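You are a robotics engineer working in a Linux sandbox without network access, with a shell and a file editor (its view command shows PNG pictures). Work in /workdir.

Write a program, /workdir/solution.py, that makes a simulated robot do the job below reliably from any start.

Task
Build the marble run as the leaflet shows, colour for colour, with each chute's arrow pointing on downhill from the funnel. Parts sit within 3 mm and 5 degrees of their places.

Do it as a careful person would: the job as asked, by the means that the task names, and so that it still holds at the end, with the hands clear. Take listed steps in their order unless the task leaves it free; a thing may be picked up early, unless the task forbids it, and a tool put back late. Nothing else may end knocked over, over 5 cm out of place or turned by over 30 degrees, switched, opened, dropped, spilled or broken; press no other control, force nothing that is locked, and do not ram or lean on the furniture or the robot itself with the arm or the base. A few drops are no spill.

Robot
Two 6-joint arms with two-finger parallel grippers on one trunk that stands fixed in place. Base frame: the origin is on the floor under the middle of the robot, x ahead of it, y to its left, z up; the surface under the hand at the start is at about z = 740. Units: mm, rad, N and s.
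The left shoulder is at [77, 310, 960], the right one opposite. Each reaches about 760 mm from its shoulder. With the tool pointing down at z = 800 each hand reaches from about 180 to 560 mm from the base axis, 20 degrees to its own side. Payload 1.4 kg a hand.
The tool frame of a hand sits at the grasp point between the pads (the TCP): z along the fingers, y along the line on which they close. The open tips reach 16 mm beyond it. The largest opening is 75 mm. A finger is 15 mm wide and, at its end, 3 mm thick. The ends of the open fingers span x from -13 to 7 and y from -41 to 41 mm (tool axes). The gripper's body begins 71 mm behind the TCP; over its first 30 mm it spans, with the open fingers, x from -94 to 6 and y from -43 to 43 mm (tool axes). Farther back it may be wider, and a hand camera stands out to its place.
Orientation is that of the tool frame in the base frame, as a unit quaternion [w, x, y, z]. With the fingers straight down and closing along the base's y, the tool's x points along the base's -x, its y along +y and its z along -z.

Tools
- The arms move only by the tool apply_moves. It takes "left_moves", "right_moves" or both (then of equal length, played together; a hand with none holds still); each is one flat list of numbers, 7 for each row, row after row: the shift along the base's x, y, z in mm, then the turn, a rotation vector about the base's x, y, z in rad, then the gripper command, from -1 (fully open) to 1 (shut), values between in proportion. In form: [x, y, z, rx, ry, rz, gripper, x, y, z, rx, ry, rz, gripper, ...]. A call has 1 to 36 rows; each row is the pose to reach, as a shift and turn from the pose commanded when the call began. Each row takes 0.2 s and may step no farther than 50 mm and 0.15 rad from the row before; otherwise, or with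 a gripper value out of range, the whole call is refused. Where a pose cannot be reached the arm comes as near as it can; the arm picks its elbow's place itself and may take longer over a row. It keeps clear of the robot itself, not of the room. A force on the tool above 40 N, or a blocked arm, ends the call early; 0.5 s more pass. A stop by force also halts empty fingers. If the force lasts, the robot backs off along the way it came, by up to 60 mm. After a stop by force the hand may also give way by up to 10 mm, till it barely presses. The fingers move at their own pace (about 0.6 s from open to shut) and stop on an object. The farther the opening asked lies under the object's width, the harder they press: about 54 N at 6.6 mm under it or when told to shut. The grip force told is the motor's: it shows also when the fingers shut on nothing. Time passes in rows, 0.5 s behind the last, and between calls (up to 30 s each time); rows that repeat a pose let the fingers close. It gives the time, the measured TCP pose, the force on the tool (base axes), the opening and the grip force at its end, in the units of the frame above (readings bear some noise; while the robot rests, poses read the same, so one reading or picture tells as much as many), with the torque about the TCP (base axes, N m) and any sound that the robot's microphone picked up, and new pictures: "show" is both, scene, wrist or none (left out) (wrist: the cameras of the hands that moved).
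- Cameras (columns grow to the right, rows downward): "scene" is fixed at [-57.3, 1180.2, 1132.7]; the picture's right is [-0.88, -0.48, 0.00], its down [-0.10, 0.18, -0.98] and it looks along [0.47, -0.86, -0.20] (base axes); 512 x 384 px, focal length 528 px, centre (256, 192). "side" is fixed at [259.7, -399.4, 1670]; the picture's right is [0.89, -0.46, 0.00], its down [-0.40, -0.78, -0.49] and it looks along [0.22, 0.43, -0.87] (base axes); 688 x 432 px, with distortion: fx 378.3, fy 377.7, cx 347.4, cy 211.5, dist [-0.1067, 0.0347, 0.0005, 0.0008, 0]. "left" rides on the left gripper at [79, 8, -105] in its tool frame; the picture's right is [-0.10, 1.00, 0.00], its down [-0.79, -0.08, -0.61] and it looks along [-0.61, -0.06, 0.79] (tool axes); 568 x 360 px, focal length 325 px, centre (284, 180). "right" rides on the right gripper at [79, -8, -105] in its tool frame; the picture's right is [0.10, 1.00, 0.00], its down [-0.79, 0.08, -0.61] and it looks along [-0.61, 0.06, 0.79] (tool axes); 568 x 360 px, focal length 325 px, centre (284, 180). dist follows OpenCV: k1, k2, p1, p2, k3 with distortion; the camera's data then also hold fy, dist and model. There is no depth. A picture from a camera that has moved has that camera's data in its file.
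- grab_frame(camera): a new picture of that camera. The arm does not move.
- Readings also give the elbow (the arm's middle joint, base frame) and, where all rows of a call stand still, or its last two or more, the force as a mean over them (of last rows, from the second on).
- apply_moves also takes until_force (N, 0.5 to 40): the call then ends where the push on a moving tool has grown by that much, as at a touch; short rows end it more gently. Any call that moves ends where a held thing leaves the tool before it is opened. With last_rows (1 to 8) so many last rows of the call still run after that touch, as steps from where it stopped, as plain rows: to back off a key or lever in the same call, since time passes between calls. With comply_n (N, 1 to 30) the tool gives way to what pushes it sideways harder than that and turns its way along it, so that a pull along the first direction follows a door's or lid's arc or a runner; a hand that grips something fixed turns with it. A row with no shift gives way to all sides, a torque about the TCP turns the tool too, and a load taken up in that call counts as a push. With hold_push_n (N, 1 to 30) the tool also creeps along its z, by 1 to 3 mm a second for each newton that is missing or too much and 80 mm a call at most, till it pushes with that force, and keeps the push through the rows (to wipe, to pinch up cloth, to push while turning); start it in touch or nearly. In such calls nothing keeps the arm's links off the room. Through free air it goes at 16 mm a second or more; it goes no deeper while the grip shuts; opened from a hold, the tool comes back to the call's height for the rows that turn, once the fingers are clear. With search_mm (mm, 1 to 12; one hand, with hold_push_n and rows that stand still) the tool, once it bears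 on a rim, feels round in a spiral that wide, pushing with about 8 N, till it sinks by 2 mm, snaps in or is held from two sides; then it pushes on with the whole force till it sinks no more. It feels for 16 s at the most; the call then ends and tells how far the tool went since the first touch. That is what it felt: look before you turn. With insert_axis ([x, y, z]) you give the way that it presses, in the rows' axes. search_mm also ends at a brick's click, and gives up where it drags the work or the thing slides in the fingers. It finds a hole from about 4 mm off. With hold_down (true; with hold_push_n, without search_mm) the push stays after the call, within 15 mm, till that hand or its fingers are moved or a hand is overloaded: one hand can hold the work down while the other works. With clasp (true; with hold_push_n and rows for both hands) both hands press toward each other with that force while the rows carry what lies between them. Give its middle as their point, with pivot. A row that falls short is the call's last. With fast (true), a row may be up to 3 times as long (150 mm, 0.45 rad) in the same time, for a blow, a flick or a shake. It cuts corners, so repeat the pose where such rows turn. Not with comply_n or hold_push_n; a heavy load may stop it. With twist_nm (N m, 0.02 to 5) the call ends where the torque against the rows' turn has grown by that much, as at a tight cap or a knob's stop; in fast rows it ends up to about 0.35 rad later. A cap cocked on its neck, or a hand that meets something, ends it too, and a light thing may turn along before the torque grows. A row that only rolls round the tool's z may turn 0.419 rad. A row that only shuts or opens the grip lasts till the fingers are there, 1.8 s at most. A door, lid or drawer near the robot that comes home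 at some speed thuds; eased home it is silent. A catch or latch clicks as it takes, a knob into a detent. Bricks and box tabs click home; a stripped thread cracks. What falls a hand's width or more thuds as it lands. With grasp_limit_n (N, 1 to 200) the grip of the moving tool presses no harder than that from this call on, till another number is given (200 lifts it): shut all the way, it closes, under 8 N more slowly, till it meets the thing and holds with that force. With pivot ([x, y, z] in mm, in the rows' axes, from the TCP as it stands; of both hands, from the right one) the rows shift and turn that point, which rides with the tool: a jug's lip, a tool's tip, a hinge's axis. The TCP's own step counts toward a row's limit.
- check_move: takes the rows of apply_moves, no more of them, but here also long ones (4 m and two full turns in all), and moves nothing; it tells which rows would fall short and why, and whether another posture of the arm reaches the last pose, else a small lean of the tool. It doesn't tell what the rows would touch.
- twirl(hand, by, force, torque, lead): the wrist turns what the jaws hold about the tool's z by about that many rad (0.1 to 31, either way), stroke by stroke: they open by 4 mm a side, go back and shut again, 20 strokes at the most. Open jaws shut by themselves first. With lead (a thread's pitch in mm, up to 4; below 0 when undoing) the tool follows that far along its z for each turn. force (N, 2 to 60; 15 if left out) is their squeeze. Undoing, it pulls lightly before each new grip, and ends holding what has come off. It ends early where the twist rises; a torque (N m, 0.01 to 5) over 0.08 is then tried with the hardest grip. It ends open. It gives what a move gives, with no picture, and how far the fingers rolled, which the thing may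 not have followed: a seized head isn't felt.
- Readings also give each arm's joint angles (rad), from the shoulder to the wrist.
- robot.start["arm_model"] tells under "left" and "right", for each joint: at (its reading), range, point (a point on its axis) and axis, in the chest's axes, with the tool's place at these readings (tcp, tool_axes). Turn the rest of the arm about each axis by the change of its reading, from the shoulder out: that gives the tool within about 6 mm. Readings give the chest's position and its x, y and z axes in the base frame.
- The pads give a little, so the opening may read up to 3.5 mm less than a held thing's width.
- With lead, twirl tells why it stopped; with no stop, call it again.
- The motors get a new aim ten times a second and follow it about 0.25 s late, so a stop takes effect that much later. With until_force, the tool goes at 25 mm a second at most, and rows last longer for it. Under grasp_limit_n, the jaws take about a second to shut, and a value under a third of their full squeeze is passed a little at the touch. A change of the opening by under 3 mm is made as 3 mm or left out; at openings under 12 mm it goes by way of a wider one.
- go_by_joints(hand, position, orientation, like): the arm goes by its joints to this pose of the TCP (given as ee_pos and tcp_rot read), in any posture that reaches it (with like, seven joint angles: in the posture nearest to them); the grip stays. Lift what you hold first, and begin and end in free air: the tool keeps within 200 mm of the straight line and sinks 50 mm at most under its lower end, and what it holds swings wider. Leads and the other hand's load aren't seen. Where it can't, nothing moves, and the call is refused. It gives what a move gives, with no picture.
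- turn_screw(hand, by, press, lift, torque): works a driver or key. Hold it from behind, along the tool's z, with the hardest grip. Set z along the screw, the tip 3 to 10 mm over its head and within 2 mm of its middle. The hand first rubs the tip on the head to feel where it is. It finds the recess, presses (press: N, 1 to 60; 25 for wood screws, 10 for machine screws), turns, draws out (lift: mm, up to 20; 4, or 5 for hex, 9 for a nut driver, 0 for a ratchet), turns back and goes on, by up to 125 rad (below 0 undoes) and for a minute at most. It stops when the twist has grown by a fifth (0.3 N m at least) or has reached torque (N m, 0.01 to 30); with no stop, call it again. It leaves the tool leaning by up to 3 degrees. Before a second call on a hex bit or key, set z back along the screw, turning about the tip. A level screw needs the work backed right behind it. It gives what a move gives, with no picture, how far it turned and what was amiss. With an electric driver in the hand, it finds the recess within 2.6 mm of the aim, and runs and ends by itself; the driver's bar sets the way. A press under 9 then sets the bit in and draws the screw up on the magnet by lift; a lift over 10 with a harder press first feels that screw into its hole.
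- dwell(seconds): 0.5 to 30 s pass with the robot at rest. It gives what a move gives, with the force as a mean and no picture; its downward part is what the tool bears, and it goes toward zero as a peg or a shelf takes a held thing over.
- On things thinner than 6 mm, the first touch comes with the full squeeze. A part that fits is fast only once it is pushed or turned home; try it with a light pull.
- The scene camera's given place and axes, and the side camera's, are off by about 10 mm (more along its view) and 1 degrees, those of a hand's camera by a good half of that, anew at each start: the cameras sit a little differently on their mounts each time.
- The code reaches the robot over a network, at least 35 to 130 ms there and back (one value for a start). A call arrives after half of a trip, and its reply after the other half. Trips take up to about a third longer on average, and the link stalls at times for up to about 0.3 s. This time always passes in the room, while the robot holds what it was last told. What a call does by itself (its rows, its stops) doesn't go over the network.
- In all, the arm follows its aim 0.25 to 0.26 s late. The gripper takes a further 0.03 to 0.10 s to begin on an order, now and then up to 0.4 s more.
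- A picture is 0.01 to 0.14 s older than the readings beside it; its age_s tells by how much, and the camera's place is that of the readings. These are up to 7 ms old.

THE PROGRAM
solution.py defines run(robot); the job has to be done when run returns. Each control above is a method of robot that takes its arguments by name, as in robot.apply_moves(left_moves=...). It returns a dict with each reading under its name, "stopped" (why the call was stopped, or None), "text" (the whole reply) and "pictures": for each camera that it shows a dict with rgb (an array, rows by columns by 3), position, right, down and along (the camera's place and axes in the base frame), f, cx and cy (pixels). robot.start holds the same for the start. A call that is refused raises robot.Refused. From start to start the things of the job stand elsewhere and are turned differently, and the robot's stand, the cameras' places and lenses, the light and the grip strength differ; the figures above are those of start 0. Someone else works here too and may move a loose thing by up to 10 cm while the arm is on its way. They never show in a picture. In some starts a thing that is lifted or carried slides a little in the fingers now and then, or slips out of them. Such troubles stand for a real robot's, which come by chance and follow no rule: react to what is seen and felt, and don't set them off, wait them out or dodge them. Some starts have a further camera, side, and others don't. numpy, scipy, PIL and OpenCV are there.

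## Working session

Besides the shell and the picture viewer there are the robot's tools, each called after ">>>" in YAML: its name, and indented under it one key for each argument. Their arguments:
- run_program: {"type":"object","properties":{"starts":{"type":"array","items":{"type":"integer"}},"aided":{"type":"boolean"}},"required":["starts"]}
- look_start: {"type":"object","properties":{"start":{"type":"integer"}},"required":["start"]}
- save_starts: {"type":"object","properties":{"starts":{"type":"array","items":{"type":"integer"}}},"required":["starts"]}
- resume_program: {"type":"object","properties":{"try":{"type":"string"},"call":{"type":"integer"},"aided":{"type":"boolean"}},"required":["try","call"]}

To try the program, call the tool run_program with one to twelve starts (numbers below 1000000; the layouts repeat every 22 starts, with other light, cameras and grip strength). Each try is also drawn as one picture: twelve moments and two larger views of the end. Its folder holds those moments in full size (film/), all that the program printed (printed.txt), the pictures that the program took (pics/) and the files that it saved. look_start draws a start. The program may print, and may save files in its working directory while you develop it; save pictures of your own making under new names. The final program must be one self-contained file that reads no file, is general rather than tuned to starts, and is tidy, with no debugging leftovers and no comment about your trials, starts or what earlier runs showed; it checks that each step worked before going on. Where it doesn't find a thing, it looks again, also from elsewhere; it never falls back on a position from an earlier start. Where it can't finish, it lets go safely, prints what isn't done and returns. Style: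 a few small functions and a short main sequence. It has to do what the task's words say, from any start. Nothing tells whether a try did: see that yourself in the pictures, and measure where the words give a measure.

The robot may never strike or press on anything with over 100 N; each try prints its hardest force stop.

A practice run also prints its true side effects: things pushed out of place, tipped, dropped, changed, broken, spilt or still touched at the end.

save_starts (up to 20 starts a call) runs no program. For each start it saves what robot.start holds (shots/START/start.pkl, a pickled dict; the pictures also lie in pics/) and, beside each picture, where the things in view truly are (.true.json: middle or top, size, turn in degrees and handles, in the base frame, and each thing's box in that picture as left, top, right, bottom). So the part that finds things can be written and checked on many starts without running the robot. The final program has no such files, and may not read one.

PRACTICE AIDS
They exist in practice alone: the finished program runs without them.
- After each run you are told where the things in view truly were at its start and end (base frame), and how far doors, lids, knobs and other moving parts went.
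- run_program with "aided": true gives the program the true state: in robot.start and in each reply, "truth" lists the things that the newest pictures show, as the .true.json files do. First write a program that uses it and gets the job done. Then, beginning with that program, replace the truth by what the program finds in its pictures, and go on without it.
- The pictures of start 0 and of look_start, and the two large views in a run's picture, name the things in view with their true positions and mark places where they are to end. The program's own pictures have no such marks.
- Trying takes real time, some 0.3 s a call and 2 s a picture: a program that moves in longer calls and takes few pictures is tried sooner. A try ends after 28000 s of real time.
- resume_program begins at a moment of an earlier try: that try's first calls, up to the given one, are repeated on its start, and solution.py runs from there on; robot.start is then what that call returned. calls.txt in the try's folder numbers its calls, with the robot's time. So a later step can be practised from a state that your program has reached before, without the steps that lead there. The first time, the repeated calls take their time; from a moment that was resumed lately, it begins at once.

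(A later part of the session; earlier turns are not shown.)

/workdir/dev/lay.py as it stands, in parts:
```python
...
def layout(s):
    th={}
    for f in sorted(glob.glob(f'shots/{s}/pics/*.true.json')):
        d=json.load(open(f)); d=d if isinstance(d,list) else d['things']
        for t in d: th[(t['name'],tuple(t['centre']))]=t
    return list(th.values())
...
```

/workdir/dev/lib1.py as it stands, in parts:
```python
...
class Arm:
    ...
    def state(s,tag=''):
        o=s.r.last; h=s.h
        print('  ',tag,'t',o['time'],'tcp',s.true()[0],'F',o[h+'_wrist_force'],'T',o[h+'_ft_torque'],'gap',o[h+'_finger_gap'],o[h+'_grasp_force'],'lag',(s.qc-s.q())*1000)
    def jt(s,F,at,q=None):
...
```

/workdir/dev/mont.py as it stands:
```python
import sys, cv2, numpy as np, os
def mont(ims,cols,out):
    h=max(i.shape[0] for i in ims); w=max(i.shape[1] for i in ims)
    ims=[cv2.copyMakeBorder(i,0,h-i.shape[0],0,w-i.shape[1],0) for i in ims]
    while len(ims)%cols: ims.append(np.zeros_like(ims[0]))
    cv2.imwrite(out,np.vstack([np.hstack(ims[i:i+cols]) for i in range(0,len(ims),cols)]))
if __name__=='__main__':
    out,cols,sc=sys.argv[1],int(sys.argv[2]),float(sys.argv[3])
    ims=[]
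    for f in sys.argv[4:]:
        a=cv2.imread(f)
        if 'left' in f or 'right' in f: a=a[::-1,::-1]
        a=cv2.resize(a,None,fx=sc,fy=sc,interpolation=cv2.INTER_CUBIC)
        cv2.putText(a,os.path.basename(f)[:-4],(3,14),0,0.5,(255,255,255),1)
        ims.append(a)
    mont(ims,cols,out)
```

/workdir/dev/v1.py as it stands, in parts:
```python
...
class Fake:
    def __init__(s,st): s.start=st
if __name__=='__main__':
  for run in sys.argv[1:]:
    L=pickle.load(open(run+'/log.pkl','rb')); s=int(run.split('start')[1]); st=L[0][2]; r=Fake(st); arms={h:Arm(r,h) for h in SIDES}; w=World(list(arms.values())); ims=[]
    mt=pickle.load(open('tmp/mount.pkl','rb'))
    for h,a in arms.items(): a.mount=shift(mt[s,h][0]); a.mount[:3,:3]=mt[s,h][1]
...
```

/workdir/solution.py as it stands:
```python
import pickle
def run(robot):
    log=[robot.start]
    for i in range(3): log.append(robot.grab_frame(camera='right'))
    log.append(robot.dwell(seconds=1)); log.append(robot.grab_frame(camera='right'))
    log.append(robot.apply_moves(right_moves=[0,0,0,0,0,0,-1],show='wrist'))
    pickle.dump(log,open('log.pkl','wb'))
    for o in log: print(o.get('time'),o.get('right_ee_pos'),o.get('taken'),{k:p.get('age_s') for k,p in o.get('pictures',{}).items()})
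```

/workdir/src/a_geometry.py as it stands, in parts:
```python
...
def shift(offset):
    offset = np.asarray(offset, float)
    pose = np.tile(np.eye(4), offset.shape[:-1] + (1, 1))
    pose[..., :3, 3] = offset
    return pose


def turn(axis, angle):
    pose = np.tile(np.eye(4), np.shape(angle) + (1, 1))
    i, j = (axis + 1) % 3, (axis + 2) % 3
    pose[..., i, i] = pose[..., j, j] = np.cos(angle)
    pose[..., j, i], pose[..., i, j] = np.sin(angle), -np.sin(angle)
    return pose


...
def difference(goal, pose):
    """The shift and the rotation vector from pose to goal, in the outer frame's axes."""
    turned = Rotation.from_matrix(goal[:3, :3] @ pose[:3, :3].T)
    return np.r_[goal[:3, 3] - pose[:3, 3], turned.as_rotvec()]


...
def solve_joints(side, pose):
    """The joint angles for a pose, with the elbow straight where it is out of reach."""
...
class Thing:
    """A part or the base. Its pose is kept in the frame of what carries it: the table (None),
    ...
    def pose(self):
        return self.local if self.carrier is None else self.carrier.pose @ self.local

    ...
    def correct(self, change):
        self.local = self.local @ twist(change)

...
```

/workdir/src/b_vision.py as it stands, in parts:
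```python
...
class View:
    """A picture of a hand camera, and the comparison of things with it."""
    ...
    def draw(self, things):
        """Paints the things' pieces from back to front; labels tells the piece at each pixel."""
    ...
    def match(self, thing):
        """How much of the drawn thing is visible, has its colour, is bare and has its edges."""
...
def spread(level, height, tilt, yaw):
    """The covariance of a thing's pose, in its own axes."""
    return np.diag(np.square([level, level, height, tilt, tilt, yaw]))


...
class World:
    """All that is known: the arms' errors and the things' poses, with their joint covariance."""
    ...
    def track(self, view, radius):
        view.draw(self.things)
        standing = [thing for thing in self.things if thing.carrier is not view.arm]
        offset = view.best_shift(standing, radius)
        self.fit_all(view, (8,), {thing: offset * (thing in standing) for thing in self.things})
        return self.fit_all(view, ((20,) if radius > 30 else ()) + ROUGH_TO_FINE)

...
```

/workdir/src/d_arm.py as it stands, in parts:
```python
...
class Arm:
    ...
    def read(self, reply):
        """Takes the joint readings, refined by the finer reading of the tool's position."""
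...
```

```bash
cd /workdir; export OPENBLAS_NUM_THREADS=1; python - <<'E'
import pickle,sys,cv2; sys.path.insert(0,'dev')
from mont import mont
L=pickle.load(open('runs/012_start1/log.pkl','rb'))
ims=[o['pictures']['right']['rgb'][::-1,::-1,::-1] for o in L if o.get('pictures')]
for o in L:
    if o.get('pictures'): p=o['pictures']['right']; print(p['position'],p['along'])
mont(ims,3,'tmp/a.png')
E
```

```text
[ 289.8 -178.7  906.9] [ 0.8092  0.4647 -0.3596]
[ 292.5 -177.3  907.9] [ 0.8134  0.467  -0.3469]
[ 292.1 -177.3  907.3] [ 0.8134  0.467  -0.3468]
[ 291.1 -177.9  906.7] [ 0.8121  0.4667 -0.3502]
[ 289.1 -179.2  905.1] [ 0.8095  0.4651 -0.3582]
[ 289.  -179.2  905.1] [ 0.8094  0.4652 -0.3583]
```

View /workdir/tmp/a.png

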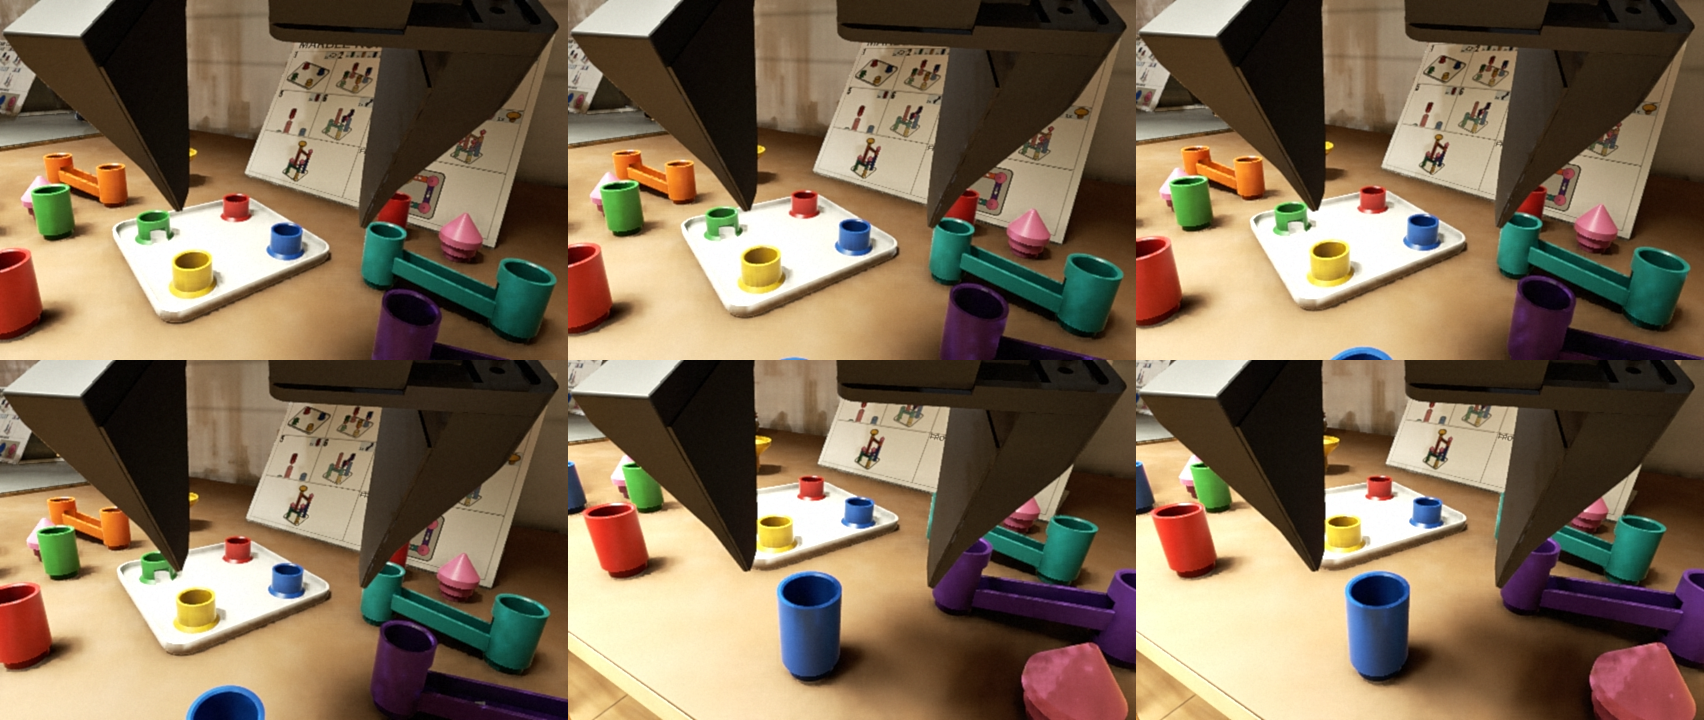

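```bash
cd /workdir; cat > dev/e8.py <<'E'
import pickle
def run(robot):
    log=[]
    for side in ('right','left'):
        a=Arm(robot,side); s=SIDES[side]; T=[a.pose]
        def call(name,**kw):
            o=getattr(robot,name)(**kw); log.append((name,side,o))
            if 'left_ee_pos' in o: a.read(o)
        x,y,z,w=Rotation.from_matrix(a.pose[:3,:3]).as_quat()
        call('go_by_joints',hand=side,position=list(map(float,a.pose[:3,3])),orientation=[float(v) for v in (w,x,y,z)])
        def go(P,show=None,n=None):
            d=difference(P,T[0]); n=n or int(max(norm(d[:3])/40,norm(d[3:])/.13))+1
            call('apply_moves',**{side+'_moves':[float(v) for i in range(1,n+1) for v in (*(d*i/n),1)]},**({'show':show} if show else {})); T[0]=P
        hd=-s*.5
        def at(r,z=880): return shift((60+r*np.cos(hd),300*s+r*np.sin(hd),z))@aim(hd,np.radians(30))
        def rad(g): return next(r for r in np.arange(300,700,.1) if solve_joints(side,at(r))[2]+ELBOW_BEND<=g+1e-6)
        go(at(400,950))
        for g in (1.5,1.1,.85,.65,.5,.38,.28,.2,.13):
            go(at(rad(g))); call('dwell',seconds=3); go(T[0],'wrist')
        for g in (1.5,.25):
            go(at(rad(g)),'wrist')
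            for i in range(6): go(T[0],'wrist')
        go(shift((300,430*s,980))@aim(0,.2))
    pickle.dump(log,open('log.pkl','wb'))
E
cat src/*.py dev/e8.py > solution.py
```

```text
(no output)
```

>>> run_program:
  starts: [1,3,12]
  aided: true

```text
start 1: the program ran to its end; ended at 140 s after 88 calls; force stops 1, the hardest at 40 N; side effects: none; picture: runs/013_start1/film.png
truly, at the start (base frame, mm): marble run base middle [603.0, 48.0, 755.0], turned -114.0 degrees; red column middle [425.0, 99.0, 769.0], turned -64.0 degrees; red column middle [737.0, -120.0, 769.0], turned -89.0 degrees; red column middle [486.0, 360.0, 769.0], turned -85.0 degrees; blue column middle [421.0, -101.0, 769.0], turned -92.0 degrees; blue column middle [465.0, 286.0, 769.0], turned -95.0 degrees; yellow column middle [489.0, -332.0, 769.0], turned -76.0 degrees; green column middle [521.0, 218.0, 769.0], turned -110.0 degrees; orange chute middle [609.0, 301.0, 769.0], turned -85.0 degrees; purple chute middle [533.0, -220.0, 769.0], turned 93.0 degrees; teal chute middle [628.0, -184.0, 769.0], turned -95.0 degrees; yellow funnel middle [730.0, 249.0, 768.0], turned -73.0 degrees; pink turret middle [456.0, -238.0, 768.0], turned -73.0 degrees; pink turret middle [541.0, 281.0, 768.0], turned -86.0 degrees; pink turret middle [733.0, -198.0, 768.0], turned -93.0 degrees
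truly, at the end (base frame, mm): marble run base middle [603.0, 48.0, 755.0], turned -114.0 degrees; red column middle [425.0, 99.0, 769.0], turned -64.0 degrees; red column middle [737.0, -120.0, 769.0], turned -89.0 degrees; red column middle [486.0, 360.0, 769.0], turned -85.0 degrees; blue column middle [421.0, -101.0, 769.0], turned -92.0 degrees; blue column middle [465.0, 286.0, 769.0], turned -95.0 degrees; yellow column middle [489.0, -332.0, 769.0], turned -76.0 degrees; green column middle [521.0, 218.0, 769.0], turned -110.0 degrees; orange chute middle [609.0, 301.0, 769.0], turned -85.0 degrees; purple chute middle [533.0, -220.0, 769.0], turned 93.0 degrees; teal chute middle [628.0, -184.0, 769.0], turned -95.0 degrees; yellow funnel middle [730.0, 249.0, 768.0], turned -73.0 degrees; pink turret middle [456.0, -238.0, 768.0], turned -73.0 degrees; pink turret middle [541.0, 281.0, 768.0], turned -86.0 degrees; pink turret middle [733.0, -198.0, 768.0], turned -93.0 degrees

start 3: the program ran to its end; ended at 141 s after 88 calls; force stops 0; side effects: none; picture: runs/013_start3/film.png
truly, at the start (base frame, mm): marble run base middle [571.0, 51.0, 755.0], turned -91.0 degrees; red column middle [484.0, 225.0, 769.0], turned -100.0 degrees; red column middle [723.0, 21.0, 769.0], turned -65.0 degrees; red column middle [539.0, 400.0, 769.0], turned -111.0 degrees; blue column middle [499.0, -85.0, 769.0], turned -78.0 degrees; blue column middle [476.0, 289.0, 769.0], turned -106.0 degrees; yellow column middle [515.0, -310.0, 769.0], turned -68.0 degrees; green column middle [544.0, 223.0, 769.0], turned -101.0 degrees; orange chute middle [612.0, 307.0, 769.0], turned -99.0 degrees; purple chute middle [534.0, -196.0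, 769.0], turned 84.0 degrees; teal chute middle [600.0, -210.0, 769.0], turned -87.0 degrees; yellow funnel middle [723.0, 270.0, 768.0], turned -76.0 degrees; pink turret middle [406.0, -162.0, 768.0], turned -94.0 degrees; pink turret middle [540.0, 290.0, 768.0], turned -90.0 degrees; pink turret middle [701.0, -218.0, 768.0], turned -92.0 degrees
truly, at the end (base frame, mm): marble run base middle [571.0, 51.0, 755.0], turned -91.0 degrees; red column middle [484.0, 225.0, 769.0], turned -100.0 degrees; red column middle [723.0, 21.0, 769.0], turned -65.0 degrees; red column middle [539.0, 400.0, 769.0], turned -111.0 degrees; blue column middle [499.0, -85.0, 769.0], turned -78.0 degrees; blue column middle [476.0, 289.0, 769.0], turned -106.0 degrees; yellow column middle [515.0, -310.0, 769.0], turned -68.0 degrees; green column middle [544.0, 223.0, 769.0], turned -101.0 degrees; orange chute middle [612.0, 307.0, 769.0], turned -99.0 degrees; purple chute middle [534.0, -196.0, 769.0], turned 84.0 degrees; teal chute middle [600.0, -210.0, 769.0], turned -87.0 degrees; yellow funnel middle [723.0, 270.0, 768.0], turned -76.0 degrees; pink turret middle [406.0, -162.0, 768.0], turned -94.0 degrees; pink turret middle [540.0, 290.0, 768.0], turned -90.0 degrees; pink turret middle [701.0, -218.0, 768.0], turned -92.0 degrees

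start 12: the program ran to its end; ended at 142 s after 88 calls; force stops 0; side effects: none; picture: runs/013_start12/film.png
truly, at the start (base frame, mm): marble run base middle [560.0, 50.0, 755.0], turned -96.0 degrees; red column middle [411.0, 226.0, 769.0], turned -94.0 degrees; red column middle [703.0, -107.0, 769.0], turned -115.0 degrees; red column middle [525.0, 365.0, 769.0], turned -108.0 degrees; blue column middle [404.0, -5.0, 769.0], turned -94.0 degrees; blue column middle [462.0, 308.0, 769.0], turned -87.0 degrees; yellow column middle [426.0, -289.0, 769.0], turned -78.0 degrees; green column middle [507.0, 218.0, 769.0], turned -86.0 degrees; orange chute middle [623.0, 291.0, 769.0], turned -97.0 degrees; purple chute middle [536.0, -174.0, 769.0], turned 90.0 degrees; teal chute middle [625.0, -150.0, 769.0], turned -96.0 degrees; yellow funnel middle [731.0, 162.0, 768.0], turned -78.0 degrees; pink turret middle [447.0, -131.0, 768.0], turned -71.0 degrees; pink turret middle [547.0, 287.0, 768.0], turned -114.0 degrees; pink turret middle [724.0, -181.0, 768.0], turned -102.0 degrees
truly, at the end (base frame, mm): marble run base middle [560.0, 50.0, 755.0], turned -96.0 degrees; red column middle [411.0, 226.0, 769.0], turned -94.0 degrees; red column middle [703.0, -107.0, 769.0], turned -115.0 degrees; red column middle [525.0, 365.0, 769.0], turned -108.0 degrees; blue column middle [404.0, -5.0, 769.0], turned -94.0 degrees; blue column middle [462.0, 308.0, 769.0], turned -87.0 degrees; yellow column middle [426.0, -289.0, 769.0], turned -78.0 degrees; green column middle [507.0, 218.0, 769.0], turned -86.0 degrees; orange chute middle [623.0, 291.0, 769.0], turned -97.0 degrees; purple chute middle [536.0, -174.0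, 769.0], turned 90.0 degrees; teal chute middle [625.0, -150.0, 769.0], turned -96.0 degrees; yellow funnel middle [731.0, 162.0, 768.0], turned -78.0 degrees; pink turret middle [447.0, -131.0, 768.0], turned -71.0 degrees; pink turret middle [547.0, 287.0, 768.0], turned -114.0 degrees; pink turret middle [724.0, -181.0, 768.0], turned -102.0 degrees
```

```bash
cd /workdir; export OPENBLAS_NUM_THREADS=1; cat > dev/v3.py <<'E'
from v1 import *
mt=pickle.load(open('tmp/mount.pkl','rb')); out=[]
def locate(o,h,s,truth):
    best=None
    for d3 in (0,-.1,.1,-.2,.2):
        a=Arm(Fake(o),h); a.mount=shift(mt[s,h][0]); a.mount[:3,:3]=mt[s,h][1]; w=World([a]); v=View(a,o['pictures'][h]['rgb']); p0=a.pose.copy()
        for t in truth: w.put(Thing(t['name'].split()[0],t['name'].split()[-1],np.eye(4)),shift((*t['centre'][:2],740))@turn(Z,np.radians(t['yaw'])),spread(.5,.3,.003,.008))
        w.covariance[:9,:9]*=9; a.correct(np.eye(9)[2]*d3); w.track(v,72); P=w.track(v,24); v.draw(w.things); M=[v.match(t) for t in w.things]
        n=sum(m.edges for m in M); sup=sum(m.edges*m.support for m in M)/max(n,1)
        if n>200 and sup>.7: return a,p0
    return a,None
if __name__=='__main__':
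  for run in sys.argv[1:]:
    L=pickle.load(open(run+'/log.pkl','rb')); s=int(run.split('start')[1]); truth=layout(s); last=None
    for i,(name,h,o) in enumerate(L):
        if o['stopped']: print('STOP',i,o['stopped'],o[h+'_ee_pos'],o[h+'_wrist_force'])
        if h not in o.get('pictures',{}): continue
        a,p0=locate(o,h,s,truth)
        if p0 is None: print(i,'fail'); continue
        Rz=turn(Z,-a.reading[0])[:3,:3]; e=difference(a.pose,p0); qt=solve_joints(h,a.pose)
        out.append(dict(run=run,i=i,h=h,t=o['time'],q=a.reading,true=a.pose,read=p0))
        print(run[9:],h[0],'t%.1f'%o['time'],'bend %.2f'%(a.reading[2]+ELBOW_BEND),'pos',Rz@e[:3],'rot',np.degrees(Rz@e[3:]),'dq',np.round(1000*(qt-a.reading)).astype(int))
  pickle.dump(out,open('tmp/err2.pkl','wb'))
E
python dev/v3.py runs/013_start1 runs/013_start3 runs/013_start12 > tmp/o2; grep -v "^start12\|start[13] l" tmp/o2
```

```text
start1 r t8.5 bend 1.51 pos [ -6.1 -12.7 -12.1] rot [ 0.4  5.4 -2.5] dq [-30  65 -74 103  -1 -15]
start1 r t14.2 bend 1.12 pos [ -5.8 -13.  -13.2] rot [ 0.3  5.6 -2.5] dq [ -25   77 -107  127   -5  -19]
start1 r t19.7 bend 0.88 pos [ -6.1 -13.  -14. ] rot [ 0.3  5.4 -2.4] dq [ -24   87 -129  137   -5  -18]
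start1 r t25.2 bend 0.68 pos [ -7.  -13.  -14.6] rot [ 0.2  5.4 -2.4] dq [ -22  102 -161  153   -7  -19]
start1 r t30.7 bend 0.54 pos [ -8.2 -12.7 -15. ] rot [ 0.2  5.4 -2.5] dq [ -21  116 -190  168   -9  -21]
start1 r t36.2 bend 0.40 pos [-11.2 -13.  -15.8] rot [ 0.2  5.5 -2.5] dq [ -22  128 -218  185   -8  -21]
start1 r t41.6 bend 0.31 pos [-15.8 -12.6 -17.3] rot [ 0.2  5.4 -2.5] dq [-21  64 -86 116  -9 -20]
start1 r t47.1 bend 0.26 pos [-20.4 -12.5 -18.6] rot [ 0.2  5.4 -2.5] dq [-21   1  44  50  -9 -21]
STOP 26 stopped in row 1 (right hand): the force on the tool passed its limit at 40 N (the readings are from after the stop); the commanded pose is now the measured one [571.6, -22.4, 854.3] [8.9, 4.9, -1.9]
start1 r t52.8 bend 0.27 pos [-19.2 -11.7 -17.5] rot [ 0.2  5.7 -2.4] dq [-21  49 -50 100  -6 -21]
start1 r t54.3 bend 1.50 pos [ 43.  -11.4  30.1] rot [ 0.3 -0.2 -2.3] dq [ -24  124 -316  188   -3  -16]
start1 r t55.2 bend 1.49 pos [ 40.5 -11.6  33.9] rot [ 0.2 -3.1 -2.2] dq [ -24   69 -229  106   -3  -15]
start1 r t56.0 bend 1.49 pos [ 16.  -11.7   8.4] rot [ 0.3  1.5 -2.2] dq [ -26   68 -147  106   -2  -13]
start1 r t56.9 bend 1.50 pos [ -6.6 -11.3 -12.6] rot [ 0.4  5.5 -2.1] dq [-27  67 -73 102   1 -11]
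start1 r t57.7 bend 1.50 pos [ -6.5 -11.2 -12.6] rot [ 0.3  5.5 -2.2] dq [-27  68 -75 104  -1 -12]
start1 r t58.6 bend 1.50 pos [ -6.6 -11.3 -12.6] rot [ 0.3  5.5 -2.2] dq [-27  68 -74 103   0 -12]
start1 r t59.4 bend 1.50 pos [ -6.5 -11.4 -12.8] rot [ 0.4  5.4 -2.1] dq [-28  67 -73 101   1 -11]
start1 r t61.0 bend 0.36 pos [-23.3 -12.4 -34.2] rot [ 0.2  8.4 -2.5] dq [-21  98 -95 143  -8 -21]
start1 r t61.9 bend 0.37 pos [-31.7 -12.2 -47.4] rot [ 0.2 11.6 -2.5] dq [ -21  162 -177  219   -7  -21]
start1 r t62.7 bend 0.37 pos [-16.5 -12.3 -22.9] rot [ 0.2  6.7 -2.5] dq [ -21  120 -177  174   -9  -21]
start1 r t63.5 bend 0.36 pos [-12.9 -12.3 -15.7] rot [ 0.2  5.4 -2.5] dq [ -20  110 -181  166   -9  -21]
start1 r t64.4 bend 0.36 pos [-12.9 -12.3 -15.7] rot [ 0.2  5.4 -2.5] dq [ -20  111 -183  167   -9  -21]
start1 r t65.2 bend 0.36 pos [-12.9 -12.5 -15.7] rot [ 0.2  5.5 -2.5] dq [ -21  114 -189  171   -8  -21]
start1 r t66.1 bend 0.36 pos [-12.8 -12.4 -15.7] rot [ 0.2  5.5 -2.5] dq [ -21  116 -192  172   -8  -21]
start3 r t9.5 bend 1.51 pos [0.1 7.3 7.7] rot [-1.6 -4.2  0.9] dq [ 28 -60  80 -93 -31   5]
start3 r t15.3 bend 1.12 pos [0.  8.1 7.1] rot [-1.6 -4.2  1.2] dq [  25  -65  106 -113  -27   11]
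start3 r t20.8 bend 0.86 pos [-0.3  7.8  6.2] rot [-1.4 -4.2  1. ] dq [  22  -78  139 -134  -23   10]
start3 r t26.3 bend 0.67 pos [-1.1  8.3  5.7] rot [-1.5 -4.4  1.1] dq [  23 -101  188 -164  -24   12]
start3 r t31.9 bend 0.50 pos [-2.5  8.5  5.3] rot [-1.6 -4.5  1. ] dq [  23 -129  247 -196  -26   11]
start3 r t37.4 bend 0.39 pos [-2.9  8.4  5.7] rot [-1.6 -4.4  1. ] dq [  23 -149  286 -213  -28   11]
start3 r t42.9 bend 0.29 pos [-3.8  8.3  5.2] rot [-1.6 -4.4  1.1] dq [  22 -179  349 -246  -26   13]
start3 r t48.5 bend 0.22 pos [-5.9  8.3  4.3] rot [-1.5 -4.4  1.1] dq [  22 -214  421 -284  -25   12]
start3 r t54.1 bend 0.15 pos [-7.5  8.5  3.2] rot [-1.5 -4.3  1. ] dq [  22 -245  486 -317  -25   10]
start3 r t55.6 bend 1.50 pos [-59.7   6.8 -38.9] rot [-1.9  2.2  1.1] dq [  33 -111  318 -169  -35    3]
start3 r t56.5 bend 1.53 pos [-54.5   6.3 -41.5] rot [-1.9  4.7  1. ] dq [ 31 -61 243 -99 -34   3]
start3 r t57.3 bend 1.53 pos [-26.9   7.3 -17.4] rot [-1.8  0.3  0.9] dq [ 32 -63 163 -96 -35   3]
start3 r t58.1 bend 1.52 pos [-0.9  7.4  7. ] rot [-1.6 -4.1  1. ] dq [ 28 -60  85 -97 -30   7]
start3 r t59.0 bend 1.52 pos [-0.1  7.6  8.1] rot [-1.6 -4.3  1. ] dq [ 29 -60  81 -95 -31   7]
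start3 r t59.9 bend 1.52 pos [-0.1  7.7  8.1] rot [-1.6 -4.3  1. ] dq [ 29 -60  81 -95 -31   6]
start3 r t60.7 bend 1.52 pos [-0.1  7.7  8. ] rot [-1.6 -4.3  1. ] dq [ 29 -60  82 -96 -32   6]
start3 r t62.3 bend 0.26 pos [12.5  7.3 26.9] rot [-1.4 -7.7  1.2] dq [  19 -158  249 -224  -20   16]
start3 r t63.2 bend 0.24 pos [13.9  8.1 30.6] rot [-1.3 -9.   1.1] dq [  20 -199  317 -275  -22   12]
start3 r t64.0 bend 0.25 pos [-1.9  8.2  4.9] rot [-1.4 -4.4  1.2] dq [  22 -181  355 -251  -23   11]
start3 r t64.9 bend 0.25 pos [-3.6  8.2  2.5] rot [-1.5 -4.1  1.1] dq [  22 -184  367 -255  -24   11]
start3 r t65.8 bend 0.25 pos [-3.6  8.1  2.6] rot [-1.5 -4.1  1.1] dq [  22 -183  366 -254  -24   11]
start3 r t66.7 bend 0.25 pos [-3.5  8.1  2.6] rot [-1.4 -4.1  1.2] dq [  21 -182  364 -253  -23   11]
start3 r t67.5 bend 0.25 pos [-3.6  8.1  2.7] rot [-1.4 -4.1  1.1] dq [  22 -182  363 -252  -23   11]
```

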